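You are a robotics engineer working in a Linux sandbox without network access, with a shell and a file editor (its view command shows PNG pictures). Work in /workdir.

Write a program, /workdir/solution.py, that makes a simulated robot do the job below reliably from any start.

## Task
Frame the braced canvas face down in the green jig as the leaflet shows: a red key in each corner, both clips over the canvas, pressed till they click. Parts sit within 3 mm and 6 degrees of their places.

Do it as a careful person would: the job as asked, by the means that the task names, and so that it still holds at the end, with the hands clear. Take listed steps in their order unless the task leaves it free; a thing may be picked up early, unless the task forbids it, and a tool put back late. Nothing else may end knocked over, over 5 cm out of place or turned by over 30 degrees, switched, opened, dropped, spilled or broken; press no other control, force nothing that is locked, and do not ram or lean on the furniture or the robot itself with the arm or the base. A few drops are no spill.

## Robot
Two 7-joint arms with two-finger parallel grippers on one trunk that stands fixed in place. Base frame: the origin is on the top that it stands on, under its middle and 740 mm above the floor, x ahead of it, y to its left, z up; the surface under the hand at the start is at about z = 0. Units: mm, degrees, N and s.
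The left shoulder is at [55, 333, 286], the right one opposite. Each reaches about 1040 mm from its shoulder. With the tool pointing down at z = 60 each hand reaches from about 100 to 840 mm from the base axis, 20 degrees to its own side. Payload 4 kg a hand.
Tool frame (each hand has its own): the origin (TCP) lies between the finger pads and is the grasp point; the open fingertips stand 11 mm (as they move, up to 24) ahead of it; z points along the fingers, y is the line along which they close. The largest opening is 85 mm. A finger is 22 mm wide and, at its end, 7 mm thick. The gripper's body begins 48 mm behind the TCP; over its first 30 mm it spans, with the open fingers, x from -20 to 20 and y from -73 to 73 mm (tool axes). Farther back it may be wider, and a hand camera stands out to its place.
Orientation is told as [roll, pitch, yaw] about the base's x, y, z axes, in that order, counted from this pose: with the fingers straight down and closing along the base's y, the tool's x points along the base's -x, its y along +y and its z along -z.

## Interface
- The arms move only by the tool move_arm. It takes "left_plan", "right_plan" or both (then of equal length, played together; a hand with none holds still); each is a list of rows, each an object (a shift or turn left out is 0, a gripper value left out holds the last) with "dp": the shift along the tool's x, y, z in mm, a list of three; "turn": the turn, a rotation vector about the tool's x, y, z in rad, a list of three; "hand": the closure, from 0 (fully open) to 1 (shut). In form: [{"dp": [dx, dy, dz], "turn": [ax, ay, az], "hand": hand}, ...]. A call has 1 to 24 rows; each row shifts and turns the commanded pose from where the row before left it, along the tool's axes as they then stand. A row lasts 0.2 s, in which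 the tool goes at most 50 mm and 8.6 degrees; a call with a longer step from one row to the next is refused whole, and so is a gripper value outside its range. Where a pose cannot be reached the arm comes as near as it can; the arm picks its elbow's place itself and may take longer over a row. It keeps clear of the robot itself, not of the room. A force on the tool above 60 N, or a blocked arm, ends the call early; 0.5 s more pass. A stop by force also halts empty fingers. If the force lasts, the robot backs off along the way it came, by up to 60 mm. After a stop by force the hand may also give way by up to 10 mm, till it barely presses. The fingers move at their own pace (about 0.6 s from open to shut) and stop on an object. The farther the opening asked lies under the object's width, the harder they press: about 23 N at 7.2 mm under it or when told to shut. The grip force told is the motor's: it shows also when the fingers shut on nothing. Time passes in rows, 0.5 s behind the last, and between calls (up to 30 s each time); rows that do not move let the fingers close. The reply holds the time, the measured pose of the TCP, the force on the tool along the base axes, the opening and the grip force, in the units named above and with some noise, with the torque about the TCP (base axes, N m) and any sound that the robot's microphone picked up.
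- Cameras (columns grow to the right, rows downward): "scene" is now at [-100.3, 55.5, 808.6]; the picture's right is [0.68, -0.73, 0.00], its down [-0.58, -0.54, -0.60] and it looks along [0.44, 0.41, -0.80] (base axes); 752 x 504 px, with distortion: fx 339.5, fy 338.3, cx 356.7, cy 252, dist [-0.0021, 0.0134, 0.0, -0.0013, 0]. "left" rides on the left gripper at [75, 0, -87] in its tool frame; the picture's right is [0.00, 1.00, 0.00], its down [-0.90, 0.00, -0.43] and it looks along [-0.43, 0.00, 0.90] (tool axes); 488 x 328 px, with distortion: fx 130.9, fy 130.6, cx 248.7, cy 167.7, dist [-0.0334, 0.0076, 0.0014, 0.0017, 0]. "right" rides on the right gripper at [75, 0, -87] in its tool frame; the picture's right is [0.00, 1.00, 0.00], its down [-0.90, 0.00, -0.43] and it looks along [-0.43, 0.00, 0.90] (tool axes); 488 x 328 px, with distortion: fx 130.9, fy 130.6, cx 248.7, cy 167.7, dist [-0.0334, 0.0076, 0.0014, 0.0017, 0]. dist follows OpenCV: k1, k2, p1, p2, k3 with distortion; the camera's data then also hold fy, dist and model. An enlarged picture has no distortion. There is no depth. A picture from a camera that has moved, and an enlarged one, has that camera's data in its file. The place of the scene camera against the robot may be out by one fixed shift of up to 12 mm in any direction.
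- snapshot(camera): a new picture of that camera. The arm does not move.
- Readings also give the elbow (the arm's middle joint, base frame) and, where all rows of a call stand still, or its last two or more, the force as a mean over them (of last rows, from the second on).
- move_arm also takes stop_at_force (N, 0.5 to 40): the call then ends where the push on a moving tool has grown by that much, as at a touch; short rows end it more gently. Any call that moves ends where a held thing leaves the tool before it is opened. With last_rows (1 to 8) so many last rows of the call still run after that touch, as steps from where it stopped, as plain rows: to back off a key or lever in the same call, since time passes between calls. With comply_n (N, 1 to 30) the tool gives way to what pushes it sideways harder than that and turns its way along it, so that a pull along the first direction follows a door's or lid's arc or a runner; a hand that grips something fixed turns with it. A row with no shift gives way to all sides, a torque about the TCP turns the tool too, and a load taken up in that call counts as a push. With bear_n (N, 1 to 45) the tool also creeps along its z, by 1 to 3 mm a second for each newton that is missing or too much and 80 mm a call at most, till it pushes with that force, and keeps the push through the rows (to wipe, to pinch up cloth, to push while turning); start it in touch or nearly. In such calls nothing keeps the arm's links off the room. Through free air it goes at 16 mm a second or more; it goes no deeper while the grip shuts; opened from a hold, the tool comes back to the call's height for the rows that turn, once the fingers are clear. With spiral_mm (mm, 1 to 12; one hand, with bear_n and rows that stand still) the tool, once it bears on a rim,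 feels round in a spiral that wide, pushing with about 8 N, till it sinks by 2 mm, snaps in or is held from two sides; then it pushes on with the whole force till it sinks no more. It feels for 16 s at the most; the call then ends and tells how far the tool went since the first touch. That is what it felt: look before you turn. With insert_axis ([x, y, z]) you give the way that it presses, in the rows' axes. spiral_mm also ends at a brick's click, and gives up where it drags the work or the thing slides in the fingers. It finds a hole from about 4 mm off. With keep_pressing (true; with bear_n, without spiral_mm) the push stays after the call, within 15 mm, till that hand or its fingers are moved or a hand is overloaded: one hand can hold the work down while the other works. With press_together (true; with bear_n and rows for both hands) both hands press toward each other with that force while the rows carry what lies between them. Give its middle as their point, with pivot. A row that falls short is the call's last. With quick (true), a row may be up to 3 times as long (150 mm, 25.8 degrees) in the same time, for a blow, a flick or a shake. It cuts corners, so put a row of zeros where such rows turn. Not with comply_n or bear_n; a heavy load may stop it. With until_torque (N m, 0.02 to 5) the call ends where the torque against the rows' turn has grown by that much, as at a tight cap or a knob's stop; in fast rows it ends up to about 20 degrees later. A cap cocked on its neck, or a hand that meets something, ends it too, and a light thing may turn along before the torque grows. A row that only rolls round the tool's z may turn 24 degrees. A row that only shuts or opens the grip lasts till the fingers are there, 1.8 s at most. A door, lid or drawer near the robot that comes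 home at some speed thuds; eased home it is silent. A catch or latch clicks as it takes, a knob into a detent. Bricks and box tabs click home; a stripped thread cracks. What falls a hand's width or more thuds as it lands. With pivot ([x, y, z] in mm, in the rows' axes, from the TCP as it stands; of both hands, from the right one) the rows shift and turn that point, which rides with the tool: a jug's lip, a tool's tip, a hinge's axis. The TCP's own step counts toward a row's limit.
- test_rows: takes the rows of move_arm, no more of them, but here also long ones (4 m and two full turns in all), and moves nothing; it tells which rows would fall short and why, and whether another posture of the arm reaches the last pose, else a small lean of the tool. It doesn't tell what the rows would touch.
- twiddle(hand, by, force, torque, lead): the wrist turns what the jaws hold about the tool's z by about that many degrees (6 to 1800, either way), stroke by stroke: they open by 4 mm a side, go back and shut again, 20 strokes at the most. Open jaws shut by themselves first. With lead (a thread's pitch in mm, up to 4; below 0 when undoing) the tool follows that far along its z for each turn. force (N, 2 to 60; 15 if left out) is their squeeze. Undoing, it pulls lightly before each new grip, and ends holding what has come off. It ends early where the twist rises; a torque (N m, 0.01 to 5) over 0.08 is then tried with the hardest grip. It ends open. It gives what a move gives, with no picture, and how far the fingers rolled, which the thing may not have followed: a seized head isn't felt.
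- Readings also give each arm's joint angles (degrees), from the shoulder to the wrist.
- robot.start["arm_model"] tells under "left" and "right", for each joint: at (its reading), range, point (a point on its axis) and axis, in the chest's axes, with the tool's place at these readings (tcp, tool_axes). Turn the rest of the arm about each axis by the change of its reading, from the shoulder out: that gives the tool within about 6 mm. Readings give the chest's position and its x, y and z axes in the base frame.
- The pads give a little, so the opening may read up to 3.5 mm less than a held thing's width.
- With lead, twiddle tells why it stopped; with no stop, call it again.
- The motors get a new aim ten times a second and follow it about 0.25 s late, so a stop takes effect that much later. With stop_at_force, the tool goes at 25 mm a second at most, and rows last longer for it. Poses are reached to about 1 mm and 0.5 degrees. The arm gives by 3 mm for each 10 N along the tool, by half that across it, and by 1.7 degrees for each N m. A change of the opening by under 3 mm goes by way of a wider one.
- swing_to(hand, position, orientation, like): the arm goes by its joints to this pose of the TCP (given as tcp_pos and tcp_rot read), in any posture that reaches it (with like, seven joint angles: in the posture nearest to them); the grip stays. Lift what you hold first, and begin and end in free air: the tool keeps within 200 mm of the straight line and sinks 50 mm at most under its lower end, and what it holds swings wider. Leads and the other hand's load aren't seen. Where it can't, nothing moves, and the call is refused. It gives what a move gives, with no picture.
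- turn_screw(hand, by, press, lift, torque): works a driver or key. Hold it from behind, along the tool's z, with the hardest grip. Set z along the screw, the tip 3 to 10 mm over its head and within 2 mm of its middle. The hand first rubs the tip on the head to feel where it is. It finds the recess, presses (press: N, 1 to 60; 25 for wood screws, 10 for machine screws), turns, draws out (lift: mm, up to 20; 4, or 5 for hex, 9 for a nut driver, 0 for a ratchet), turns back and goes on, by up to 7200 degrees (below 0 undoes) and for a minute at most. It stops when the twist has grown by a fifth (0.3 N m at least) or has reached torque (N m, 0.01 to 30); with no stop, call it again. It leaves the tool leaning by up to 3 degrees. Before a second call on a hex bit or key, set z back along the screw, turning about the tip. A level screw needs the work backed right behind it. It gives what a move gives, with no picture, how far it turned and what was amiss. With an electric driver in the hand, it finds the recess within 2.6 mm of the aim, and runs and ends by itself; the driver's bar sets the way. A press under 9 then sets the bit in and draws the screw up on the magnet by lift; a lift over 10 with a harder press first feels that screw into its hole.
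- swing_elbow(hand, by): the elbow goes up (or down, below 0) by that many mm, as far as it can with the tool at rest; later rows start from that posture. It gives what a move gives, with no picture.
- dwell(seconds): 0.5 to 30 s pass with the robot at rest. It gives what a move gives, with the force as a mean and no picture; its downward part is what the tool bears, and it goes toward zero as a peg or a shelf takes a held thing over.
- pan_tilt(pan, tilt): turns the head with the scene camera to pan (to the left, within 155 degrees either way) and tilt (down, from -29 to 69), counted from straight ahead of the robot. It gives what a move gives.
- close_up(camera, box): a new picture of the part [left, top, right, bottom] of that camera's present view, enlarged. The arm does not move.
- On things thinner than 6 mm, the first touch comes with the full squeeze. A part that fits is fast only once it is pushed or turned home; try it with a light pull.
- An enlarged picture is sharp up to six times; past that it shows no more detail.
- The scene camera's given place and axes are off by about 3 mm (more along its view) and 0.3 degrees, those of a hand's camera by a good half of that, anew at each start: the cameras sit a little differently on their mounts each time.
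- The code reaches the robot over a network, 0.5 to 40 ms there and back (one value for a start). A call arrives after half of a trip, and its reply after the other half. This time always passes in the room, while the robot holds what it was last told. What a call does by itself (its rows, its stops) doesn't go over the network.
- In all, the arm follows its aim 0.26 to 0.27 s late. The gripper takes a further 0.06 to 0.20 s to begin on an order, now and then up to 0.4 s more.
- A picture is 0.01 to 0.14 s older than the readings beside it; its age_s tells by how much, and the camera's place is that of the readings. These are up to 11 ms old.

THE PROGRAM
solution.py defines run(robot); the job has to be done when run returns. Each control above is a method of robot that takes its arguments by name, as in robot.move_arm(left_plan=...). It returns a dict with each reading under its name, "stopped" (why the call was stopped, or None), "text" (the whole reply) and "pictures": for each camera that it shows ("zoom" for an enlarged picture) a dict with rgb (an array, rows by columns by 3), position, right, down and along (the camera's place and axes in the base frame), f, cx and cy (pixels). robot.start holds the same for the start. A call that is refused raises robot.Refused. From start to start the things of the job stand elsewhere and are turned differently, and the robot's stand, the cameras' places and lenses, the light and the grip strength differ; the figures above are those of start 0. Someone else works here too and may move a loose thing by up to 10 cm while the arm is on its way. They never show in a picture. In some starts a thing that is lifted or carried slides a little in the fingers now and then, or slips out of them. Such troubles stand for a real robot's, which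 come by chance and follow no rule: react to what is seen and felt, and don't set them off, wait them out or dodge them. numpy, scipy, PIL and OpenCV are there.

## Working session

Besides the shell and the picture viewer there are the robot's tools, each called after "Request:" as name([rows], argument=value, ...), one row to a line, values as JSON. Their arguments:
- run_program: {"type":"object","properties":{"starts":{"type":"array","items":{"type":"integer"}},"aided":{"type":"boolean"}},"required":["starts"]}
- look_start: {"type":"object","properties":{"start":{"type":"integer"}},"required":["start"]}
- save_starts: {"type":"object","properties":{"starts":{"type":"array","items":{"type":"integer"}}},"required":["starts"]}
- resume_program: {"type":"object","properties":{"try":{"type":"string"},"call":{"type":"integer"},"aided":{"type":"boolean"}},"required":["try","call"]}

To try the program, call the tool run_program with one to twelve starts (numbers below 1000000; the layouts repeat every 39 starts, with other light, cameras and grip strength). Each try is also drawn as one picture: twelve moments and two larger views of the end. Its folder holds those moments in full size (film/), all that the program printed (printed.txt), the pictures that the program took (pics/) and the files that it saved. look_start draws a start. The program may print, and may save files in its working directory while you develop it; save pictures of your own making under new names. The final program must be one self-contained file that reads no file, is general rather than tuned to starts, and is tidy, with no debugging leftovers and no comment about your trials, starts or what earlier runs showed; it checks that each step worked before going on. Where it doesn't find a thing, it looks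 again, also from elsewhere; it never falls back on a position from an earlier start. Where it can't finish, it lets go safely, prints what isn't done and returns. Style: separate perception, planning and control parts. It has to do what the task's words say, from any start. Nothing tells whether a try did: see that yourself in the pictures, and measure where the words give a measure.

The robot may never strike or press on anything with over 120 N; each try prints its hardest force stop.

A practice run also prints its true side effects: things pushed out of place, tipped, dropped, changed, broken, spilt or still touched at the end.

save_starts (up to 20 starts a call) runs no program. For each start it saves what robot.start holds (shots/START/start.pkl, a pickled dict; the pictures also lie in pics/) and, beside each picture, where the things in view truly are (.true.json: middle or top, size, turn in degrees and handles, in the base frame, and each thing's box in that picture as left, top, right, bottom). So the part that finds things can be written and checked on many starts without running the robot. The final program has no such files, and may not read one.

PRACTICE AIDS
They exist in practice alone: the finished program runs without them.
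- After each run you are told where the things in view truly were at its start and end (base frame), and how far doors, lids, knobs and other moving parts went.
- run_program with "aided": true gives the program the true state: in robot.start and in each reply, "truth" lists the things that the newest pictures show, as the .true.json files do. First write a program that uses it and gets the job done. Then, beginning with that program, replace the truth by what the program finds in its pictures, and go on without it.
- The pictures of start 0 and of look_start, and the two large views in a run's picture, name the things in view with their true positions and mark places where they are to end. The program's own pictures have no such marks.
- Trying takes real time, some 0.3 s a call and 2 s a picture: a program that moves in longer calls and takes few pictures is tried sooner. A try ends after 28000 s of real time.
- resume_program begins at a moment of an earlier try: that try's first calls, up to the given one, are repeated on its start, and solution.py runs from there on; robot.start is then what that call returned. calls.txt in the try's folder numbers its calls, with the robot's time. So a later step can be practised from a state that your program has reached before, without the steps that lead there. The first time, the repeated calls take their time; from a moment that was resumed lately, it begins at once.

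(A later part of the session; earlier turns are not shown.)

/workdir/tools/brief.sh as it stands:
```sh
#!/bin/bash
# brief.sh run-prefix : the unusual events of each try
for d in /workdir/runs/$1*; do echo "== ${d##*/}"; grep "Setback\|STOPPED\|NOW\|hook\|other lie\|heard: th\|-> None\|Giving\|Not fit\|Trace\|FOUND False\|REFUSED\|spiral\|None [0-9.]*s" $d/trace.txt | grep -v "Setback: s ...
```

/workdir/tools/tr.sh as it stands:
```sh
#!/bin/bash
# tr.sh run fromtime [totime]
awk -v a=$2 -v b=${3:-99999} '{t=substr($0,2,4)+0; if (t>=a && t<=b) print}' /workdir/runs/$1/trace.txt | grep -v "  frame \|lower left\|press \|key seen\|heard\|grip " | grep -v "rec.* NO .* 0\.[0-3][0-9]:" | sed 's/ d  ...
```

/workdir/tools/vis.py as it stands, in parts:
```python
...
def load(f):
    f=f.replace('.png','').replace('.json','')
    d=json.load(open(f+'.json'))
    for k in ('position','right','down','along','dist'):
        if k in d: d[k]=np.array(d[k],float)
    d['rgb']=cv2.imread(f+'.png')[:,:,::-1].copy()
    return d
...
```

```bash
cd /workdir; grep -n "clip" runs/043_start338/trace.txt | head -20 | cut -c1-170; awk '/PLAN clip/{f=1} f' runs/043_start338/trace.txt | head -45 | cut -c1-180; echo; awk '/PLAN clip/{f=1} f' runs/043_start331/trace.txt | head -32 | cut -c1-180; sed -n 292,304p runs/043_start338/calls.txt | cut -c1-200
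```

```text
10:[   2| 16]   rec clip OK (370.4 659.6 0.0|-106.4) d (-0.3 0.0 0.0|0.4) 0.76:0.76  [14]
11:[   2| 17]   rec clip NO (92.5 16.2 0.0|83.6) d (-0.6 0.3 0.0|-0.8) 0.40:0.40  [15]
12:[   2| 18]   rec clip NO (196.6 -123.1 0.0|-179.1) d (0.0 -0.1 0.0|-92.5) 0.49:0.49  [16]
13:[   2| 19]   rec clip NO (-71.8 976.0 0.0|174.6) d (0.2 -0.3 0.0|0.1) 0.35:0.35  [17]
14:[   2| 20]   rec clip NO (267.9 -123.2 0.0|86.5) d (0.0 0.3 0.0|-7.0) 0.49:0.49  [18]
15:[   2| 21]   rec clip NO (92.0 -27.5 0.0|104.1) d (-0.1 1.1 0.0|-3.6) 0.36:0.36  [19]
16:[   2| 22]   rec clip NO (268.3 -194.9 0.0|3.5) d (0.7 -0.3 0.0|-91.1) 0.44:0.44  [20]
17:[  26| 27]   rec clip NO (324.4 557.0 0.0|71.8) d (-0.0 -0.1 0.0|-7.3) 0.33:0.33  [23]
18:[  32| 32]   rec clip NO (196.3 -192.7 0.0|-1.4) d (-0.3 2.1 0.0|-0.7) 0.47:0.47  [27]
26:[  61| 53]   rec clip OK (253.3 695.5 0.0|127.2) d (0.1 0.1 0.0|2.1) 0.79:0.79  [44]
87:[ 323|215]   rec clip OK (370.0 656.6 0.0|-108.0) d (-0.3 -0.5 0.0|-1.4) 0.78:0.78  [96]
115:[ 410|286] PLAN clip left (370.0 656.6 0.0|-108.0) -> 1 (374.8 399.9 34.0|90.0) lean 0 gc 0.0 open 34 cost 1.4 0.6s
116:[ 416|289]   rec clip OK (369.3 656.4 0.0|-108.3) d (0.4 -0.6 0.0|-0.3) 0.79:0.79  [121]
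118:[ 429|295]   inhand clip 0.75:0.75 (0.9 0.2 -0.7|0.0 -0.1 -0.1) [122]
122:[ 438|303]   rec clip OK (374.5 400.4 34.0|101.0) d (0.2 0.2 0.0|11.0) 0.85:0.85  [125]
123:[ 438|303] Setback: a clip sits too far off its place
124:[ 438|303] PLAN clip left (374.5 400.4 34.0|101.0) -> 1 (374.6 400.3 34.0|90.0) lean 0 gc 0.5 open 34 cost 1.1 0.7s
125:[ 442|306]   rec clip OK (374.5 400.4 34.0|100.0) d (-0.0 -0.1 0.0|-1.0) 0.79:0.79 alt 0.48 0.36 0.31 0.29 0.28 0.42 0.32 0.27 [126]
128:[ 455|312]   inhand clip 0.80:0.80 (0.2 0.2 1.3|0.0 0.0 0.9) [127]
131:[ 458|315] Setback: a clip did not go into its place
[ 410|286] PLAN clip left (370.0 656.6 0.0|-108.0) -> 1 (374.8 399.9 34.0|90.0) lean 0 gc 0.0 open 34 cost 1.4 0.6s
[ 416|289]   rec clip OK (369.3 656.4 0.0|-108.3) d (0.4 -0.6 0.0|-0.3) 0.79:0.79  [121]
[ 421|292]   grip 15.9 F 24 err [-0.1  0.1 -0.1]
[ 429|295]   inhand clip 0.75:0.75 (0.9 0.2 -0.7|0.0 -0.1 -0.1) [122]
[ 429|297]   frame (0.2 -0.3 0.0|-0.0) (-0.2 -0.4 0.0|0.0) (0.1 0.5 0.0|-0.0) (0.3 -0.6 0.0|0.0) [123, 124]
[ 435|300]     heard: snap
[ 435|300]   lower left 0.5 part-seat (0.2 0.5 0.5|-0.2 -0.1 0.2) F [0.  0.3 0. ]
[ 438|303]   rec clip OK (374.5 400.4 34.0|101.0) d (0.2 0.2 0.0|11.0) 0.85:0.85  [125]
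[ 438|303] Setback: a clip sits too far off its place
[ 438|303] PLAN clip left (374.5 400.4 34.0|101.0) -> 1 (374.6 400.3 34.0|90.0) lean 0 gc 0.5 open 34 cost 1.1 0.7s
[ 442|306]   rec clip OK (374.5 400.4 34.0|100.0) d (-0.0 -0.1 0.0|-1.0) 0.79:0.79 alt 0.48 0.36 0.31 0.29 0.28 0.42 0.32 0.27 [126]
[ 452|309]   grip 15.4 F 24 err [ 0.1  0.1 -0.5]
[ 455|311]     heard: pop
[ 455|312]   inhand clip 0.80:0.80 (0.2 0.2 1.3|0.0 0.0 0.9) [127]
[ 455|313]   frame (0.6 0.1 0.0|0.0) (-0.2 -0.4 0.0|0.0) (-1.6 -0.3 0.0|0.0) (0.3 -0.6 0.0|0.0) [128]
[ 457|314]   poise touched
[ 458|315] Setback: a clip did not go into its place
[ 459|317]   inhand clip 0.81:0.81 (-0.2 -0.1 0.4|-0.0 0.0 -0.1) [129]
[ 459|318]   frame (0.8 -0.1 0.0|0.0) (-0.2 -0.4 0.0|0.0) (-1.5 -0.3 0.0|0.0) (0.3 -0.6 0.0|0.0) [130]
[ 462|319]   poise touched
[ 463|320] Setback: a clip did not go into its place
[ 466|322]   inhand clip 0.79:0.79 (-0.3 -0.0 0.3|-0.1 0.1 0.0) [131]
[ 473|324]   lower left 2.0 part-seat (0.7 -0.7 2.0|0.2 0.1 -0.3) F [ 0.4 -1.1 -0.2]
[ 476|326] PLAN clip left (253.3 695.5 0.0|127.2) -> 1 (374.4 400.9 34.0|90.0) lean 0 gc 0.5 open 34 cost 1.1 1.0s
[ 480|329]   rec clip OK (253.2 695.6 0.0|124.9) d (0.2 0.0 0.0|-2.3) 0.78:0.78  [132]
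[ 485|332]   grip 16.1 F 24 err [-0.  -0.2 -0.4]
[ 490|335]   inhand clip 0.77:0.77 (0.3 0.1 -0.9|-0.1 0.0 1.6) [133]
[ 490|336]   frame (0.8 -0.1 0.0|0.0) (-0.2 -0.4 0.0|0.0) (-1.3 -0.2 0.0|0.0) (0.3 -0.6 0.0|0.0) [134]
[ 493|337]   poise touched
[ 494|338] Setback: a clip did not go into its place
[ 495|340]   inhand clip 0.77:0.77 (0.3 0.4 -0.1|-0.1 -0.1 0.2) [135]
[ 495|341]   frame (0.9 0.0 0.0|0.0) (-0.2 -0.4 0.0|0.0) (-1.7 -0.1 0.0|0.0) (0.3 -0.6 0.0|0.0) [136]
[ 501|345]   lower left 11.7 part-seat (0.4 -0.8 11.7|-0.2 -0.3 -0.1) F [-0.1  0.2  3. ]
[ 514|346] STOPPED move_arm stopped in row 1 (left hand): it sank and bears again, or is held from two sides; the commanded pose is now th [array([374.7, 398.9,  61.1])]
[ 514|346]   spiral time: 514.4 | left_tcp_pos: [374.7, 398.9, 61.1] | left_tcp_rot: [1.2, 0.5, 62.6] | left_contact_force: [-0.6, 1.0, 1.1] | left_mean force: [0.29, -0.83, 7.59] 
[ 514|346]     heard: snap
[ 514|346]   lower left -1.2 part-seat (-2.2 0.9 -1.2|1.5 -0.3 0.8) F [-0.6  1.   1.1]
[ 517|349]   rec clip OK (374.4 399.3 34.0|86.6) d (-1.7 -0.2 0.0|-3.4) 0.78:0.78  [137]
[ 517|349] FITTED clip 1 (-0.8 -0.2 0.0|-3.4) 137
[ 517|349] PLAN clip left (399.8 620.1 0.0|135.0) -> 0 (216.9 400.3 34.0|-90.0) lean -12 gc 1.0 open 34 cost 4.6 0.6s
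[ 521|352]   rec clip OK (400.0 622.2 0.0|134.6) d (1.4 -1.6 0.0|-0.4) 0.80:0.80  [138]
[ 526|355]   grip 15.4 F 24 err [-0.1  0.5 -0.2]
[ 539|359]   inhand clip 0.78:0.78 (0.6 0.3 -0.3|0.1 -0.1 -0.3) [139]
[ 539|361]   frame (0.9 0.0 0.0|0.0) (-0.4 -1.0 0.0|-0.1) (-1.3 -0.8 0.0|-0.1) (0.6 -0.7 0.0|0.0) [140, 141]
[ 545|364]     heard: snap

[ 417|283] PLAN clip right (126.4 -19.2 0.0|62.1) -> 1 (371.6 -99.8 34.0|90.0) lean 0 gc 1.0 open 34 cost 1.7 3.1s
[ 424|286]   rec clip OK (127.3 -19.7 0.0|62.1) d (-0.0 -1.1 0.0|-0.1) 0.80:0.80  [110]
[ 429|289]   grip 15.7 F 27 err [ 1.3 -1.   0. ]
[ 435|292]   inhand clip 0.73:0.73 (0.2 0.1 0.4|0.1 0.1 2.5) [111]
[ 435|293]   frame (0.4 -0.4 0.0|-0.0) (-0.6 -1.3 0.0|-0.0) (-0.7 -0.3 0.0|-0.1) (-1.2 -0.4 0.0|0.0) [112]
[ 441|296]     heard: snap
[ 441|296]   lower left -0.0 part-seat (0.1 0.3 -0.0|0.1 -0.1 0.1) F [-0.3 -0.2  1. ]
[ 444|299]   rec clip OK (373.6 -100.6 34.0|94.2) d (0.2 0.6 0.0|4.2) 0.80:0.80  [113]
[ 444|299] Setback: a clip sits too far off its place
[ 444|299] PLAN clip right (373.6 -100.6 34.0|94.2) -> 1 (374.2 -100.8 34.0|89.9) lean 0 gc 0.5 open 34 cost 1.1 1.7s
[ 451|302]   rec clip OK (373.5 -100.5 34.0|94.5) d (0.1 0.2 0.0|0.4) 0.77:0.77 alt 0.51 0.28 0.38 0.33 0.31 0.41 0.43 0.27 0.35 [114]
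[ 460|305]   grip 15.8 F 27 err [ 0.4 -0.2  0.9]
[ 463|308]   inhand clip 0.72:0.72 (0.2 -0.1 0.7|0.0 -0.1 -0.5) [115]
[ 463|309]   frame (0.4 -0.4 0.0|-0.0) (-0.6 -1.3 0.0|-0.0) (-0.7 -0.3 0.0|-0.1) (-1.2 -0.4 0.0|0.0) [116]
[ 465|310]   poise touched
[ 466|311] Setback: a clip did not go into its place
[ 467|313]   inhand clip 0.68:0.68 (-0.6 0.2 0.5|0.0 -0.1 -0.6) [117]
[ 467|314]   frame (0.4 -0.4 0.0|-0.0) (-0.6 -1.3 0.0|-0.0) (-0.7 -0.3 0.0|-0.1) (-1.2 -0.4 0.0|0.0) [118]
[ 470|315]   poise touched
[ 471|316] Setback: a clip did not go into its place
[ 474|318]   inhand clip 0.65:0.65 (-0.3 0.0 0.7|-0.1 -0.0 -2.8) [119]
[ 480|321] PLAN clip right (362.5 115.8 0.0|135.0) -> 1 (374.2 -100.8 34.0|89.9) lean 0 gc 0.5 open 34 cost 1.0 2.3s
[ 484|324]   rec clip1 NO (352.0 110.5 0.0|41.9) d (3.6 11.2 0.0|-93.0) 0.47:0.47 alt 0.38 0.44 0.34 0.41 [120]
[ 484|324] Setback: a clip is not where it was seen
[ 484|327]   rec clip2 OK (377.9 93.1 0.0|46.6) d (-13.0 16.4 0.0|-86.5) 0.50:0.50 alt 0.38 0.38 0.34 0.29 [123]
[ 484|328]   rec clip OK (389.7 68.8 0.0|45.2) d (0.7 -0.2 0.0|1.1) 0.76:0.76  [124]
[ 484|329]   rec clip2 NO (288.9 215.5 0.0|-3.4) d (0.1 -1.8 0.0|-1.1) 0.41:0.41 alt 0.30 0.34 0.27 0.33 [125]
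[ 484|330]   rec clip1 NO (352.0 110.5 0.0|42.0) d (0.1 0.6 0.0|-0.3) 0.48:0.48 alt 0.37 0.46 0.38 0.40 [126]
[ 502|331] see [362.5 117.    0. ] 148 right 127
[ 502|334]   rec clip4 NO (363.0 108.2 0.0|-131.6) d (0.7 -0.5 0.0|3.1) 0.40:0.40 alt 0.39 0.41 0.43 0.38 [129]
[ 502|335]   rec clip2 NO (364.8 105.7 0.0|-45.9) d (0.6 23.6 0.0|8.4) 0.43:0.43 alt 0.39 0.29 0.38 0.38 [130]
[ 502|336]   rec clip1 NO (404.8 87.8 0.0|-132.2) d (0.6 2.9 0.0|1.5) 0.42:0.42 alt 0.22 0.43 0.29 0.30 [131]
292 421.3 s move_arm
293 423.1 s move_arm
294 428.6 s swing_to
295 428.7 s close_up
296 429.1 s close_up
297 429.2 s close_up
298 431.5 s move_arm
299 432.3 s swing_to
300 434.8 s move_arm
301 435.9 s move_arm
302 437.5 s move_arm
303 437.5 s close_up
304 441.6 s swing_to
```

```bash
cd /workdir; tail -40 solution.py | cut -c1-200; wc -l solution.py; cat runs/044_start338/printed.txt | head -30 | cut -c1-200; tools/brief.sh 043 | head -120
```

```text
import numpy as np, re
def run(robot):
    def show(tag, r):
        z = robot.close_up(camera="left", box=[144, 100, 344, 300])
        t = [(x["name"][:12], np.round(x["centre"], 1).tolist(), x["yaw"]) for x in z.get("truth", []) if "clip" in x["name"] or "long" in x["name"]]
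        print(tag, r["left_tcp_pos"], r["left_tcp_rot"], "w", r["left_grip_width"], "F", r["left_contact_force"], "T", r["left_wrist_torque"], r["stopped"], re.findall(r"heard:.*", r["text"]), t)
    r = robot.dwell(seconds=0.5); show("start", r)
    d = r["left_tcp_pos"][2] - 62.3
    r = robot.move_arm(left_plan=[{"dp": [0, 0, d / 10]}] * 10 + [{}], stop_at_force=6); show("down", r)
    w0 = r["left_grip_width"]
    r = robot.move_arm(left_plan=[{"hand": 1.0}, {}]); show("grip", r)
    for a in (11, 10, -10):
        r = robot.move_arm(left_plan=[{"turn": [0, 0, np.radians(a / 3)]}] * 3 + [{}, {}]); show("turn %d" % a, r)
    for i in range(4):
        r = robot.move_arm(left_plan=[{"hand": 1 - w0 / 85}]); show("open", r)
        r = robot.move_arm(left_plan=[{"hand": 1.0}, {}]); show("grip", r)
        s = [(1.5, 0), (-3, 0), (1.5, 1.5), (0, -3)][i]
        r = robot.move_arm(left_plan=[{"dp": [*s, 0]}, {}]); show("side %s" % (s,), r)
    r = robot.move_arm(left_plan=[{"hand": 1 - w0 / 85}]); show("open", r)
    r = robot.move_arm(left_plan=[{"dp": [0, 0, -d / 4]}] * 4 + [{}]); show("up", r)
20 solution.py
start [375.1, 400.0, 108.5] [0.1, -0.1, 0.1] w 23.9 F [-0.4, 0.6, 0.6] T [-0.04, -0.02, 0.02] None [] [('long frame m', [217.0, 401.0, 27.0], -90.0), ('long frame m', [374.0, 400.0, 27.0], 90.0), ('ca
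down [375.7, 400.4, 62.7] [0.1, 0.0, 0.1] w 23.6 F [0.1, -0.3, -0.1] T [0.03, 0.02, 0.0] None [] [('long frame m', [217.0, 401.0, 27.0], -90.0), ('long frame m', [374.0, 400.0, 27.0], 90.0), ('canvas 
grip [375.8, 400.5, 62.8] [0.2, -0.1, 0.1] w 15.5 F [-0.4, 0.9, -0.3] T [-0.01, -0.02, 0.03] None [] [('long frame m', [217.0, 401.0, 27.0], -90.0), ('long frame m', [374.0, 401.0, 27.0], 90.0), ('can
turn 11 [375.7, 400.2, 62.8] [0.1, 0.0, -11.1] w 16.0 F [-0.8, 0.1, 0.2] T [-0.02, 0.03, 0.07] None [] [('long frame m', [217.0, 401.0, 27.0], -90.0), ('long frame m', [374.0, 401.0, 27.0], 90.0), ('c
turn 10 [375.7, 399.8, 62.6] [0.2, 0.1, -21.0] w 15.7 F [1.0, -0.2, 0.3] T [0.01, -0.01, 0.15] None [] [('long frame m', [217.0, 401.0, 27.0], -90.0), ('long frame m', [373.0, 401.0, 27.0], 89.0), ('c
turn -10 [375.5, 400.1, 62.6] [0.2, 0.1, -11.3] w 16.0 F [0.4, -0.6, 0.2] T [-0.03, -0.02, -0.1] None [] [('long frame m', [217.0, 401.0, 27.0], -90.0), ('long frame m', [373.0, 401.0, 27.0], 90.0), (
open [375.5, 400.1, 62.5] [0.2, 0.1, -11.3] w 23.7 F [0.9, 0.9, -0.2] T [0.0, -0.03, 0.01] None [] [('long frame m', [217.0, 401.0, 27.0], -90.0), ('long frame m', [373.0, 401.0, 27.0], 90.0), ('canva
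grip [375.5, 400.1, 62.5] [0.2, 0.1, -11.3] w 16.0 F [-0.5, 1.0, 0.2] T [0.03, 0.01, -0.02] None [] [('long frame m', [217.0, 401.0, 27.0], -90.0), ('long frame m', [373.0, 401.0, 27.0], 90.0), ('canv
side (1.5, 0) [374.6, 399.7, 62.5] [0.2, 0.0, -11.4] w 16.0 F [1.2, -1.5, 1.0] T [0.01, -0.02, -0.05] None [] [('long frame m', [217.0, 401.0, 27.0], -90.0), ('long frame m', [372.0, 400.0, 27.0], 90.
open [374.2, 399.9, 62.4] [0.2, 0.0, -10.9] w 23.5 F [-0.5, -0.1, -0.2] T [-0.01, 0.03, 0.01] None [] [('long frame m', [217.0, 401.0, 27.0], -90.0), ('long frame m', [372.0, 400.0, 27.0], 90.0), ('ca
grip [374.2, 399.8, 62.4] [0.2, 0.0, -10.9] w 16.2 F [-0.1, -0.2, -0.2] T [-0.02, -0.03, 0.01] None [] [('long frame m', [217.0, 401.0, 27.0], -90.0), ('long frame m', [372.0, 400.0, 27.0], 90.0), ('c
side (-3, 0) [376.1, 400.2, 62.3] [0.3, 0.2, -11.0] w 16.2 F [-1.9, 1.8, 0.3] T [0.01, 0.02, -0.03] None [] [('long frame m', [217.0, 401.0, 27.0], -90.0), ('long frame m', [374.0, 401.0, 27.0], 90.0)
open [376.7, 399.6, 62.2] [0.3, 0.2, -11.0] w 23.3 F [1.0, -0.1, -1.5] T [-0.03, 0.02, 0.0] None [] [('long frame m', [217.0, 401.0, 27.0], -90.0), ('long frame m', [374.0, 401.0, 27.0], 90.0), ('canv
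grip [376.7, 399.7, 62.3] [0.2, 0.2, -11.0] w 16.1 F [-0.2, 0.3, 0.0] T [-0.02, -0.02, 0.0] None [] [('long frame m', [217.0, 401.0, 27.0], -90.0), ('long frame m', [374.0, 400.0, 27.0], 90.0), ('canv
side (1.5, 1.5) [375.8, 400.5, 62.4] [0.1, 0.1, -11.0] w 16.1 F [1.1, -0.2, 0.4] T [0.01, -0.04, -0.04] None [] [('long frame m', [217.0, 401.0, 27.0], -90.0), ('long frame m', [373.0, 401.0, 27.0], 9
open [375.8, 400.5, 62.4] [0.1, 0.1, -11.0] w 23.1 F [0.4, 0.8, -0.1] T [0.01, 0.02, 0.0] None [] [('long frame m', [217.0, 401.0, 27.0], -90.0), ('long frame m', [373.0, 401.0, 27.0], 90.0), ('canvas
grip [376.2, 400.5, 62.5] [0.0, 0.0, -11.1] w 15.9 F [1.3, -2.5, -0.4] T [0.02, -0.02, -0.05] None [] [('long frame m', [217.0, 401.0, 27.0], -90.0), ('long frame m', [373.0, 401.0, 27.0], 90.0), ('ca
side (0, -3) [375.4, 398.8, 62.5] [0.2, 0.1, -11.1] w 15.9 F [-1.1, 2.4, -0.3] T [0.04, 0.01, -0.01] None [] [('long frame m', [217.0, 401.0, 27.0], -90.0), ('long frame m', [372.0, 399.0, 27.0], 90.0
open [375.4, 398.6, 62.4] [0.2, 0.1, -11.1] w 23.4 F [0.2, -0.2, -0.5] T [-0.02, 0.0, 0.0] None [] [('long frame m', [217.0, 401.0, 27.0], -90.0), ('long frame m', [372.0, 399.0, 27.0], 90.0), ('canva
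up [375.0, 398.1, 109.1] [0.2, 0.1, -11.1] w 23.6 F [-0.2, -0.1, 0.1] T [-0.05, -0.01, 0.01] None [] [('long frame m', [217.0, 401.0, 27.0], -90.0), ('long frame m', [372.0, 399.0, 27.0], 90.0), ('can
== 043_start329
[ 151|113] Setback: the fingers closed to 0 mm at a short m
[ 154|118] Setback: a short m is not where it was seen
== 043_start330
[ 280|199] STOPPED move_arm stopped in row 1 (left hand): it sank and bears again, or is held from two sides[array([218.8, 199.4,  59.7])]
[ 280|199]   spiral time: 280 | left_tcp_pos: [218.8, 199.4, 59.7] | left_tcp_rot: [0.1, -11.2, -179.7] | left_contact_force: [-0.1, 0.1, 0.8] | left_
== 043_start331
[ 250|183] PLAN key right (190 397 0|-23.3) -> None (362 115 0|-0.0) lean -24 gc 4.5
[ 313|217] PLAN key right (280 59 0|32.6) -> None (362 115 0|45.0) lean 36 gc 8.2
[ 444|299] Setback: a clip sits too far off its place
[ 466|311] Setback: a clip did not go into its place
[ 471|316] Setback: a clip did not go into its place
[ 484|324] Setback: a clip is not where it was seen
[ 541|343] Setback: a clip is not where it was seen
[ 676|397] Setback: a clip is not where it was seen
[ 780|430] Setback: a clip is not where it was seen
[ 870|464] Setback: a clip is not where it was seen
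[ 976|503] Setback: the fingers came down on something at a clip
[1008|519] Setback: the fingers came down on something at a clip
[1047|535] Setback: the fingers came down on something at a clip
[1080|549] Setback: the fingers came down on something at a clip
[1103|561] Setback: the fingers came down on something at a clip
[1129|573] Setback: the fingers came down on something at a clip
[1154|585] Setback: the fingers came down on something at a clip
[1180|597] Setback: the fingers came down on something at a clip
[1205|609] Setback: the fingers came down on something at a clip
[1237|624] Setback: the fingers came down on something at a clip
[1266|639] Setback: the fingers came down on something at a clip
[1290|652] Giving up: the fingers came down on something at a clip
[1299|654] Not fitted: 1 x clip
== 043_start332
[ 126|100] Setback: the long m does not sit in the fingers as it should
[ 139|104] STOPPED swing_to stopped (left hand): the held thing left the tool [array([214.3, 502.7, 109.5])]
[ 323|242] PLAN key left (188 662 0|63.9) -> None (278 715 0|45.2) lean 0 gc 7.0
== 043_start333
== 043_start334
[  82| 62] PLAN long m left (232 526 0|12.6) -> None (249 485 0|12.6) lean -24 gc 2.0
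[ 148|105] Setback: the short m does not sit in the fingers as it should
[ 164|118] Setback: a short m is not where it was seen
== 043_start335
[ 299|211] Setback: the fingers closed to 0 mm at a key
[ 306|218] Setback: the fingers closed to 0 mm at a key
[ 314|225] Setback: the fingers closed to 0 mm at a key
== 043_start336
[ 102| 83] PLAN long m left (207 496 0|-169.3) -> None (399 39 0|135.0) lean 12 gc 0.7
[ 370|257] STOPPED move_arm stopped in row 1 (left hand): it sank and bears again, or is held from two sides[array([217.5, 401.4,  60.4])]
[ 370|257]   spiral time: 370 | left_tcp_pos: [217.5, 401.4, 60.4] | left_tcp_rot: [-0.3, -24.8, 135.3] | left_contact_force: [0.3, 1.8, 0.2] | left_m
== 043_start337
[ 154|114] PLAN short m right (218 -382 0|-174.8) -> None (243 120 0|179.9) lean -24 gc 2.0
[ 323|219] PLAN key right (149 339 0|-35.6) -> None (323 120 0|-45.1) lean -24 gc 4.5
== 043_start338
[  97| 77] PLAN long m left (206 571 0|-2.1) -> None (399 100 0|180.0) lean 12 gc 3.0
[ 438|303] Setback: a clip sits too far off its place
[ 458|315] Setback: a clip did not go into its place
[ 463|320] Setback: a clip did not go into its place
[ 494|338] Setback: a clip did not go into its place
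[ 514|346] STOPPED move_arm stopped in row 1 (left hand): it sank and bears again, or is held from two sides[array([374.7, 398.9,  61.1])]
[ 514|346]   spiral time: 514 | left_tcp_pos: [374.7, 398.9, 61.1] | left_tcp_rot: [1.2, 0.5, 62.6] | left_contact_force: [-0.6, 1.0, 1.1] | left_mean
[ 566|378] Setback: a key is not in its place
== 043_start339
[ 139|103] Setback: the long m does not sit in the fingers as it should
[ 279|203] STOPPED swing_to stopped (left hand): the held thing left the tool [array([213.7, 608.3, 107.8])]
[ 450|327] STOPPED swing_to stopped (left hand): the held thing left the tool [array([283.8, 809.6, 107.4])]
[ 467|338] STOPPED swing_to stopped (left hand): the held thing left the tool [array([267.8, 746.9, 107.1])]
[ 467|342] PLAN clip4 left (272 798 0|163.0) -> None (238 196 21|135 t72) lean -12 gc 0.7
[ 516|358] PLAN clip4 right (231 204 0|128.4) -> None (238 196 21|135 t72) lean -12 gc 1.7
[ 546|371] PLAN clip4 right (231 204 0|128.4) -> None (238 196 21|135 t72) lean -12 gc 1.7
[ 590|389] PLAN clip4 right (231 210 0|152.0) -> None (238 196 21|135 t72) lean -12 gc 1.7
[ 633|407] PLAN clip4 right (230 207 0|115.2) -> None (238 196 21|0 t72) lean -12 gc 0.7
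[ 673|418] REFUSED swing_to was refused: it found no way there; nothing moved
[ 692|428] PLAN clip4 right (250 199 0|-5.2) -> None (238 196 21|0 t72) lean -12 gc 0.7
[ 766|452] PLAN clip4 right (250 196 0|21.2) -> None (238 196 21|0 t72) lean -12 gc 0.7
[ 816|464] REFUSED swing_to was refused: it found no way there; nothing moved
[ 837|468] STOPPED swing_to stopped (right hand): the held thing left the tool [array([182.5, 196.3,  87.8])]
[ 893|493] PLAN clip2 right (-7 160 0|18.1) -> None (238 196 21|0 t72) lean -12 gc 1.7
[ 935|502] REFUSED swing_to was refused: it found no way there; nothing moved
== 043_start340
[ 251|168] Setback: the fingers closed to 0 mm at a key
[ 254|171] Setback: a key is not where it was seen
[ 309|213] PLAN key right (91 249 0|-59.1) -> None (343 181 0|-90.0) lean -24 gc 4.5
```

```bash
cd /workdir; cat > solution.py <<'EOF'
import numpy as np, re
def run(robot):
    def show(tag, r):
        z = robot.close_up(camera="left", box=[184, 140, 304, 260])
        t = [(np.round(x["centre"], 1).tolist(), x["yaw"]) for x in z.get("truth", []) if "clip" in x["name"]]
        print(tag, r["left_tcp_pos"], r["left_tcp_rot"], "w", r["left_grip_width"], "F", r["left_contact_force"], "T", r["left_wrist_torque"], r["stopped"], re.findall(r"heard:.*", r["text"]), t)
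    show("start", robot.start)
    for i in range(7):
        r = robot.move_arm(left_plan=[{"dp": [0, 0, 1.6]}, {}], stop_at_force=12); show("down", r)
        if r["stopped"] or "snap" in r["text"]:
            break
    r = robot.move_arm(left_plan=[{"hand": 1 - 24 / 85}]); show("open", r)
EOF
```

```text
(no output)
```

Request:
resume_program(try="043_start338", call=299, aided=true)

```text
start 338: the program ran to its end; ended at 438 s after 13 calls; force stops 0; side effects: none; picture: runs/045_start338/film.png
truly, at the start (base frame, mm): long frame moulding middle [207.0, 575.0, 15.0], turned -2.0 degrees; butterfly key middle [448.0, 652.0, 8.0], turned 2.0 degrees; short frame moulding middle [232.0, 218.0, 11.0], turned -178.0 degrees; butterfly key middle [85.0, 633.0, 8.0], turned 61.0 degrees; long frame moulding middle [151.0, 824.0, 15.0], turned -1.0 degrees; butterfly key middle [449.0, 456.0, 8.0], turned 79.0 degrees; short frame moulding middle [167.0, 85.0, 11.0], turned -153.0 degrees; butterfly key middle [74.0, 691.0, 8.0], turned -89.0 degrees; braced canvas middle [458.0, -43.0, 8.0], turned 1.0 degrees; canvas clip middle [244.0, 689.0, 8.0], turned 127.0 degrees; canvas clip middle [381.0, 653.0, 8.0], turned -108.0 degrees; grooved post middle [264.0, -269.0, 79.0], turned 180.0 degrees; square pot rim middle [230.0, -163.0, 9.0], turned -90.0 degrees; grooved post middle [206.0, -269.0, 79.0], turned 180.0 degrees; grooved post middle [264.0, -327.0, 79.0], turned 180.0 degrees; grooved post middle [206.0, -327.0, 79.0], turned 180.0 degrees
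truly, at the end (base frame, mm): long frame moulding middle [217.0, 401.0, 27.0], turned -90.0 degrees; butterfly key middle [214.0, 507.0, 26.0], turned 45.0 degrees; short frame moulding middle [296.0, 504.0, 23.0], turned -180.0 degrees; butterfly key middle [377.0, 507.0, 26.0], turned -45.0 degrees; long frame moulding middle [374.0, 400.0, 27.0], turned 90.0 degrees; butterfly key middle [214.0, 294.0, 26.0], turned -45.0 degrees; short frame moulding middle [296.0, 297.0, 23.0], turned 0.0 degrees; butterfly key middle [378.0, 293.0, 26.0], turned -136.0 degrees; braced canvas middle [296.0, 401.0, 26.0], turned 90.0 degrees; canvas clip middle [244.0, 689.0, 8.0], turned 127.0 degrees; canvas clip middle [363.0, 398.0, 42.0], turned 100.0 degrees; picture frame leaflet middle [576.0, 396.0, 133.0], turned -90.0 degrees
start [375.7, 400.0, 71.4] [0.1, -0.1, 0.1] w 15.8 F [0.1, -0.9, 0.7] T [0.0, 0.01, -0.01] None [] [([244.0, 689.0, 8.0], 127.0), ([364.0, 398.0, 50.0], 100.0)]
down [375.9, 400.0, 70.1] [0.1, -0.1, 0.1] w 15.8 F [-0.4, 0.6, 0.6] T [0.0, -0.04, 0.01] None [] [([244.0, 689.0, 8.0], 127.0), ([364.0, 398.0, 49.0], 100.0)]
down [375.5, 400.0, 67.8] [0.1, -0.1, 0.1] w 15.8 F [0.6, 0.6, 0.0] T [0.0, 0.0, -0.01] None [] [([244.0, 689.0, 8.0], 127.0), ([364.0, 398.0, 46.0], 100.0)]
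down [375.4, 400.1, 66.8] [0.1, -0.1, 0.1] w 15.8 F [-0.3, -0.5, -0.3] T [0.03, -0.01, 0.0] None [] [([244.0, 689.0, 8.0], 127.0), ([364.0, 398.0, 45.0], 100.0)]
down [375.5, 400.1, 65.6] [0.1, -0.1, 0.1] w 15.8 F [0.8, 0.1, 0.1] T [0.0, -0.02, 0.01] None [] [([244.0, 689.0, 8.0], 127.0), ([363.0, 398.0, 44.0], 100.0)]
down [375.3, 399.9, 63.4] [0.2, 0.1, 0.1] w 15.8 F [-1.3, 1.9, 1.0] T [0.05, 0.07, -0.05] None ['heard: snap'] [([244.0, 689.0, 8.0], 127.0), ([363.0, 398.0, 42.0], 100.0)]
open [375.7, 399.8, 63.4] [0.1, 0.1, 0.1] w 23.6 F [-0.5, -0.3, -0.1] T [0.02, -0.02, 0.03] None [] [([244.0, 689.0, 8.0], 127.0), ([363.0, 398.0, 42.0], 100.0)]
```

```bash
cd /workdir; cat tools/dev.py | head -60; python3 - <<'EOF'
import pickle
for run,idx in (('043_start338',range(121,127)),('043_start331',range(110,115))):
    L=pickle.load(open(f'runs/{run}/log.pkl','rb'))['log']
    for i in idx:
        print(run,i,L[i]['n'],[(t['centre'],t['yaw']) for t in L[i]['truth'] if 'clip' in t['name']], L[i]['tool'][:3,3].round(1))
EOF
```

```text
import glob, pickle, json, time, sys
for f in sorted(glob.glob('/workdir/src/*.py')):
    exec(compile(open(f).read(), f, 'exec'))
MOUNTS=[STAND]+[Balls.along((60,y,0),(60,y,246),50) for y in (330,-330)]
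np.set_printoptions(suppress=True,precision=2,linewidth=200)
def overlay(view, items, sc=2, gain=1.0):
    im=np.clip(view.rgb[:,:,::-1]*gain,0,255).astype(np.uint8)
    im=cv2.resize(im,None,fx=sc,fy=sc,interpolation=cv2.INTER_CUBIC)
    for shape,pose in items:
        e=EdgePoints(shape,pose,view,spacing=5)
        for p in e.pixels: cv2.circle(im,tuple(np.round((p+0.5)*sc-0.5).astype(int).tolist()),0 if sc<2 else 1,(255,255,0),-1)
    return im
def sheet(ims,cols,name='view/a.png'):
    h=max(i.shape[0] for i in ims); w=max(i.shape[1] for i in ims)
    ims=[cv2.copyMakeBorder(i,0,h-i.shape[0],0,w-i.shape[1],cv2.BORDER_CONSTANT) for i in ims]
    while len(ims)%cols: ims.append(ims[0]*0)
    cv2.imwrite('/workdir/'+name,np.vstack([np.hstack(ims[i:i+cols]) for i in range(0,len(ims),cols)]))
def tool_of(e):
    T=np.eye(4); T[:3,:3]=e['R']; T[:3,3]=e['p']; return T
KIND={'long frame moulding':'long moulding','short frame moulding':'short moulding','butterfly key':'key','braced canvas':'canvas','canvas clip':'clip'}
def truth_pose(t):
    k=KIND[t['name']]; P=flat(t['centre'][0],t['centre'][1],0,t['yaw']*DEG)
    return P@flat(0,{'long moulding':-3.5,'short moulding':-3.5,'clip':-11.5}.get(k,0))
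def truths(layout):
    out=[]
    for f in sorted(glob.glob('/workdir/shots/%d/pics/*.true.json'%layout)):
        for t in json.load(open(f))['things']:
            if t['name'] in KIND:
                P=truth_pose(t)
                if not any(k==KIND[t['name']] and norm(P[:3,3]-Q[:3,3])<5 for k,Q in out): out.append((KIND[t['name']],P))
    return out
def tiles(start):
    d=pickle.load(open('/workdir/runs/014_start%d/tiles.pkl'%start,'rb'))
    vs=[View(dict(rgb=e['rgb'],f=e['f'][0],fy=e['f'][1],cx=e['c'][0]+.5,cy=e['c'][1]+.5),e['pose'],[Balls(*e['occ'])]) for e in d['log']]
    return d,vs
def true_world(k):
    s=pickle.load(open('/workdir/shots/%d/start.pkl'%k,'rb')); JJ=pickle.load(open('/workdir/tools/jigs.pkl','rb'))
    w=World(MOUNTS); w.jig=JJ[k]; w.left,w.back,w.front=-600,445,-375
    x,y=w.jig[:2,3]; yaw=round(yaw_of(w.jig)/DEG/45)*45; w.jig=flat(round((x-45)/50)*50+45,round(y/50)*50,0,-np.pi/2) if yaw==-90 else flat(347,217,0,yaw*DEG)
    C={a:Chain(s['arm_model'][a],s['chest position']) for a in ('left','right')}
    q={a:np.radians(s[a+'_joint angles']) for a in C}
    p=s['pictures']['scene']; v=View(p,camera_pose(p),[Balls.joined([C[a].body(q[a]) for a in C])])
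    w.leaflet=find_leaflet(w.jig,v)
    w.parts=[Part(kk,SHAPES[kk],P) for kk,P in truths(k)+([('key',flat(60.1,405.2,0,47*DEG))] if k==3 else [])]
    return w,C,q
def load_log(run):
    return pickle.load(open(glob.glob('/workdir/runs/%s/log.pkl'%run)[0],'rb'))
def view_of(e):
    occ=[Balls(a,b) if t=='B' else Solid(a,b) for t,a,b in e['occ']]
    return View(dict(rgb=cv2.imdecode(e['png'],1),f=e['f'][0],fy=e['f'][1],cx=e['c'][0]+.5,cy=e['c'][1]+.5),e['pose'],occ)
def bright(rgb):
    g=200/max(np.percentile(rgb,97),1); return np.clip(rgb[:,:,::-1]*max(g,1),0,255).astype(np.uint8).copy()
NAMED={k+('' if i==0 else str(i)):s for k,l in LIES.items() for i,s in enumerate(l)}
NAME={s:k for k,s in NAMED.items()}
def world_of(e):
    w=World(MOUNTS); w.jig,w.leaflet=e['jig'],e['leaflet']; w.left,w.back,w.front=e.get('b',(-600,445,-375))
    w.parts=[Part(k.rstrip('1234'),NAMED[k],P,pl) for k,P,pl in e['parts']]
    return w
043_start338 121 289 [([244.0, 689.0, 8.0], 127.0), ([381.0, 653.0, 8.0], -108.0)] [370.3 656.5 104.8]
043_start338 122 295 [([244.0, 689.0, 8.0], 127.0), ([363.0, 400.0, 87.0], 90.0)] [374.7 400.  108.7]
043_start338 123 296 [([244.0, 689.0, 8.0], 127.0), ([363.0, 400.0, 87.0], 90.0)] [374.7 400.  108.7]
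043_start338 124 297 [([244.0, 689.0, 8.0], 127.0), ([363.0, 400.0, 87.0], 90.0)] [374.7 400.  108.7]
043_start338 125 303 [([244.0, 689.0, 8.0], 127.0), ([363.0, 398.0, 42.0], 101.0)] [375.3 400.1 108.8]
043_start338 126 306 [([244.0, 689.0, 8.0], 127.0), ([363.0, 398.0, 42.0], 101.0)] [374.1 400.1 108.6]
043_start331 110 286 [([117.0, -14.0, 8.0], 62.0), ([461.0, 306.0, 8.0], -33.0)] [126.8 -18.9 104.6]
043_start331 111 292 [([360.0, -100.0, 87.0], 89.0), ([461.0, 306.0, 8.0], -33.0)] [371.7 -99.8 108.6]
043_start331 112 293 [([360.0, -100.0, 87.0], 89.0), ([461.0, 306.0, 8.0], -33.0)] [371.7 -99.8 108.6]
043_start331 113 299 [([362.0, -101.0, 42.0], 92.0), ([461.0, 306.0, 8.0], -33.0)] [ 374.9 -101.5  108. ]
043_start331 114 302 [([362.0, -101.0, 42.0], 92.0), ([461.0, 306.0, 8.0], -33.0)] [ 373.9 -100.3  109. ]
```

```bash
cd /workdir; cp -r src /tmp/src_045; cat /tmp/ed.py; grep -n "heard_click\|TOLERANCE\|in_place" src/*.py tools/hook*.py tools/debug.py; tools/tr.sh 043_start339 440 1040 | grep -v "rec .* NO" | head -90
```

```text
def sub(f,a,b):
    f='/workdir/'+f
    s=open(f).read(); assert s.count(a)==1,(f,s.count(a),a); open(f,'w').write(s.replace(a,b))
def between(f,a,b,new):
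    f='/workdir/'+f
    s=open(f).read(); i=s.index(a); j=s.index(b,i+1) if b else len(s); open(f,'w').write(s[:i]+new+s[j:])
src/35_world.py:11:TOLERANCE = (2.6, 4 * DEG)      # how far from its place a part may sit
src/35_world.py:92:    def in_place(self, part, place):
src/35_world.py:94:        return distance < TOLERANCE[0] and angle < TOLERANCE[1] and not part.toppled
src/70_control.py:51:        self.heard_click = False
src/70_control.py:107:        self.heard_click |= bool(re.search(r"heard:.*(snap|click)", reply["text"]))
src/77_mover.py:288:        found = (found or self.search([kind], points) or self.find_in_place(kind)
src/77_mover.py:291:            if self.world.in_place(part, place):
src/77_mover.py:302:    def find_in_place(self, kind):
src/80_job.py:103:        arm.heard_click = False
src/80_job.py:106:        return self.lower(arm, seat, 12) < 2 or arm.heard_click or self.feel_in(arm, seat, 12) < 2 or arm.heard_click
src/80_job.py:126:            if part.kind == "clip" and arm.heard_click:
src/80_job.py:326:        if not self.world.in_place(part, part.place):
[ 450|327] STOPPED swing_to stopped (left hand): the held thing left the tool; the commanded pose is now the measured one [array([283.8, 809
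[ 450|327] Setback: stopped (left hand): the held thing left the tool; the commanded pose is now the measured one
[ 450|330]   rec clip OK (248.3 846.4 0.0|-160.1) 0.79:0.79  [140]
[ 450|330] PLAN clip left (248.3 846.4 0.0|-160.1) -> 0 (216.2 499.7 34.0|-90.0) lean -12 gc 1.0 open 34 cost 1.8 0.7s
[ 457|333]   rec clip OK (247.9 846.3 0.0|-160.6) 0.80:0.80  [141]
[ 467|338] STOPPED swing_to stopped (left hand): the held thing left the tool; the commanded pose is now the measured one [array([267.8, 746
[ 467|338] Setback: stopped (left hand): the held thing left the tool; the commanded pose is now the measured one
[ 467|342]   rec clip4 OK (272.0 798.4 0.0|163.0) 0.66:0.66 alt 0.38 0.26 0.27 0.37 [145]
[ 467|342] PLAN clip4 left (272.0 798.4 0.0|163.0) -> None (238.9 196.1 21.5|135.0 t72) lean -12 gc 0.7 open 34 cost 3.4 1.6s
[ 489|345]   rec clip4 OK (272.0 798.8 0.0|164.4) 0.81:0.81  [146]
[ 496|349]   route 2 3.9s
[ 507|352]   inhand clip4 0.73:0.73 (0.2 0.3 -0.1|0.0 -0.1 0.5) [147]
[ 516|358]   rec clip4 OK (231.6 204.8 0.0|128.4) 0.72:0.72 alt 0.45 0.38 0.40 0.47 [149]
[ 516|358] PLAN clip4 right (231.6 204.8 0.0|128.4) -> None (238.9 196.1 21.5|135.0 t72) lean -12 gc 1.7 open 34 cost 6.6 1.5s
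[ 546|371] mount (-1.3 -1.6 4.7|-0.2 0.1 -0.2) score 0.85 jig (295.4 499.4 0.0|-90.0) 151..158
[ 546|371] PLAN clip4 right (231.6 204.8 0.0|128.4) -> None (238.9 196.1 21.5|135.0 t72) lean -12 gc 1.7 open 34 cost 6.1 1.6s
[ 559|375]   rec clip4 OK (231.3 203.5 0.0|126.3) 0.87:0.87  [159]
[ 566|379]   route 2 2.7s
[ 579|382]   inhand clip4 0.72:0.72 (-0.4 0.3 -0.5|0.2 0.1 0.0) [160]
[ 590|389]   rec clip4 OK (231.6 210.3 0.0|152.0) 0.72:0.72 alt 0.45 0.39 0.39 0.46 [162]
[ 590|389] PLAN clip4 right (231.6 210.3 0.0|152.0) -> None (238.9 196.1 21.5|135.0 t72) lean -12 gc 1.7 open 34 cost 6.1 1.5s
[ 606|393]   rec clip4 OK (231.6 210.5 0.0|152.9) 0.84:0.84  [163]
[ 622|400]   inhand clip4 0.81:0.81 (-0.1 0.3 -1.4|0.0 0.0 0.5) [164]
[ 633|407]   rec clip4 OK (230.1 207.0 0.0|115.2) 0.74:0.74 alt 0.44 0.36 0.38 0.48 [166]
[ 633|407] PLAN clip4 right (230.1 207.0 0.0|115.2) -> None (238.9 196.1 21.5|0.0 t72) lean -12 gc 0.7 open 34 cost 4.6 1.3s
[ 649|411]   rec clip4 OK (229.5 206.8 0.0|114.3) 0.86:0.86  [167]
[ 656|415]   route 6 5.7s
[ 673|418] REFUSED swing_to was refused: it found no way there; nothing moved
[ 673|418]   from [array([-36.7,  -8.2,   2.4,  62.2,   0.7,  99.9,  -0.9]), array([144.5,   1. , -46.2,  14.8,  29.1,  64.2, -35.5])] {'han
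[ 673|418]   route 3 0.5s
[ 682|422]   inhand clip4 0.71:0.71 (0.1 -0.2 -0.9|-0.0 -0.0 -0.3) [168]
[ 692|428]   rec clip4 OK (250.4 199.6 0.0|-5.2) 0.77:0.77 alt 0.48 0.32 0.42 0.47 [170]
[ 692|428] PLAN clip4 right (250.4 199.6 0.0|-5.2) -> None (238.9 196.1 21.5|0.0 t72) lean -12 gc 0.7 open 34 cost 2.7 2.4s
[ 692|428]   route 5 4.5s
[ 720|435]   rec clip4 OK (250.5 199.0 0.0|-3.7) 0.72:0.72 alt 0.59 0.39 0.37 0.49 [171]
[ 729|439]   route 6 8.5s
[ 756|446]   inhand clip4 0.11:0.11 (-0.5 0.1 -0.5|0.1 0.1 0.1) [172]
[ 766|452]   rec clip4 OK (250.1 196.8 0.0|21.2) 0.85:0.85 alt 0.44 0.41 0.38 0.40 [174]
[ 766|452] PLAN clip4 right (250.1 196.8 0.0|21.2) -> None (238.9 196.1 21.5|0.0 t72) lean -12 gc 0.7 open 34 cost 2.7 1.9s
[ 766|452]   route 5 4.2s
[ 793|459]   rec clip4 OK (250.3 196.6 0.0|20.9) 0.70:0.70 alt 0.61 0.37 0.35 0.53 [175]
[ 801|463]   route 6 7.5s
[ 816|464] REFUSED swing_to was refused: it found no way there; nothing moved
[ 816|464]   from [array([-36.6,  -8.2,   2.4,  62.2,   0.7,  99.9,  -0.9]), array([  83.8,   34.9,   21.6,   11.2,   19.8,   47.7, -101. ])
[ 816|464]   route 4 1.3s
[ 837|468] STOPPED swing_to stopped (right hand): the held thing left the tool; the commanded pose is now the measured one [array([182.5, 19
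[ 837|468] Setback: stopped (right hand): the held thing left the tool; the commanded pose is now the measured one
[ 837|470]   route 7 2.5s
[ 864|477] see [182.2 195.2   0. ] 149 right 178
[ 864|481]   rec clip1 OK (188.7 376.6 24.7|-0.7) 0.58:0.58 alt 0.36 0.30 0.26 0.55 0.41 0.40 0.36 0.50 0.25 [181]
[ 877|482] see [182.2 195.2   0. ] 149 right 182
[ 893|493]   rec clip2 OK (-7.0 160.7 0.0|18.1) 0.60:0.60 alt 0.37 0.39 0.32 0.29 [189]
[ 893|493] FOUND True 11 cpu 11
[ 893|493] PLAN clip2 right (-7.0 160.7 0.0|18.1) -> None (238.9 196.1 21.4|0.0 t72) lean -12 gc 1.7 open 34 cost 5.3 5.0s
[ 914|496]   rec clip2 OK (-6.3 157.9 0.0|18.7) 0.77:0.77  [190]
[ 921|500]   route 7 6.8s
[ 935|502] REFUSED swing_to was refused: it found no way there; nothing moved
[ 935|502]   from [array([-36.6,  -8.2,   2.4,  62.2,   0.7,  99.9,  -0.9]), array([113.4,  -8.9,  66.6,  46.6, -79. ,  55.4, -86. ])] {'han
[ 935|502]   route 5 2.5s
[ 956|508]   inhand clip2 0.81:0.81 (-0.5 -0.0 -0.9|-0.0 -0.0 -0.0) [191]
[ 966|513]   route 6 3.8s
[ 993|519] see [238.9 196.5   0. ] 146 right 193
[ 993|522]   rec clip OK (230.6 197.0 0.0|-179.0) 0.83:0.83  [195]
[ 993|522] PLAN clip left (230.6 197.0 0.0|-179.0) -> 0 (216.2 499.7 34.0|-90.0) lean -12 gc 1.0 open 34 cost 3.3 0.7s
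[1007|527]   rec clip OK (230.5 197.1 0.0|-179.0) 0.85:0.85  [196]
[1017|533]   inhand clip 0.77:0.77 (0.4 -0.1 -0.3|-0.2 -0.1 -0.7) [197]
[1027|541]   rec clip OK (216.0 499.9 34.0|-89.7) 0.84:0.84  [200]
[1027|541] FITTED clip 0 (0.3 -0.6 0.0|0.4) 200
[1029|542] see [295.1 500.1   0. ] 3 left 201
[1029|543] FITTED key 1 (0.2 1.4 0.0|0.0) 201
[1029|544] FITTED key 2 (-0.0 0.5 0.0|-180.0) 202
[1029|545] FITTED key 0 (-0.7 0.6 0.0|180.0) 203
[1031|546] see [213.6 393.4  33.5] 1 left 204
[1031|547] FITTED key 3 (-0.1 0.2 0.0|0.0) 204
[1031|552]   rec canvas OK (293.8 499.4 18.7|90.0) 0.88:0.86 0.85 0.76 0.87  205..209
[1031|552] FITTED canvas 0 (0.7 -1.3 0.0|-179.9) 209
[1031|553]   rec clip OK (374.8 500.6 34.0|89.4) 0.81:0.81  [210]
[1031|553] FITTED clip 1 (0.6 -1.2 0.0|-0.6) 210
[1031|554]   rec clip OK (215.9 499.6 34.0|-87.9) 0.81:0.81  [211]
[1031|554] FITTED clip 0 (0.6 -0.7 0.0|2.1) 211
[1038|555] The frame is finished.
[1039|557] END verdict worst 1.3 mm 2.0 deg dz 0.5 not there or unseen: []
[1039|557] END real 1613 cpu 245 pics 213 fitted 11
```

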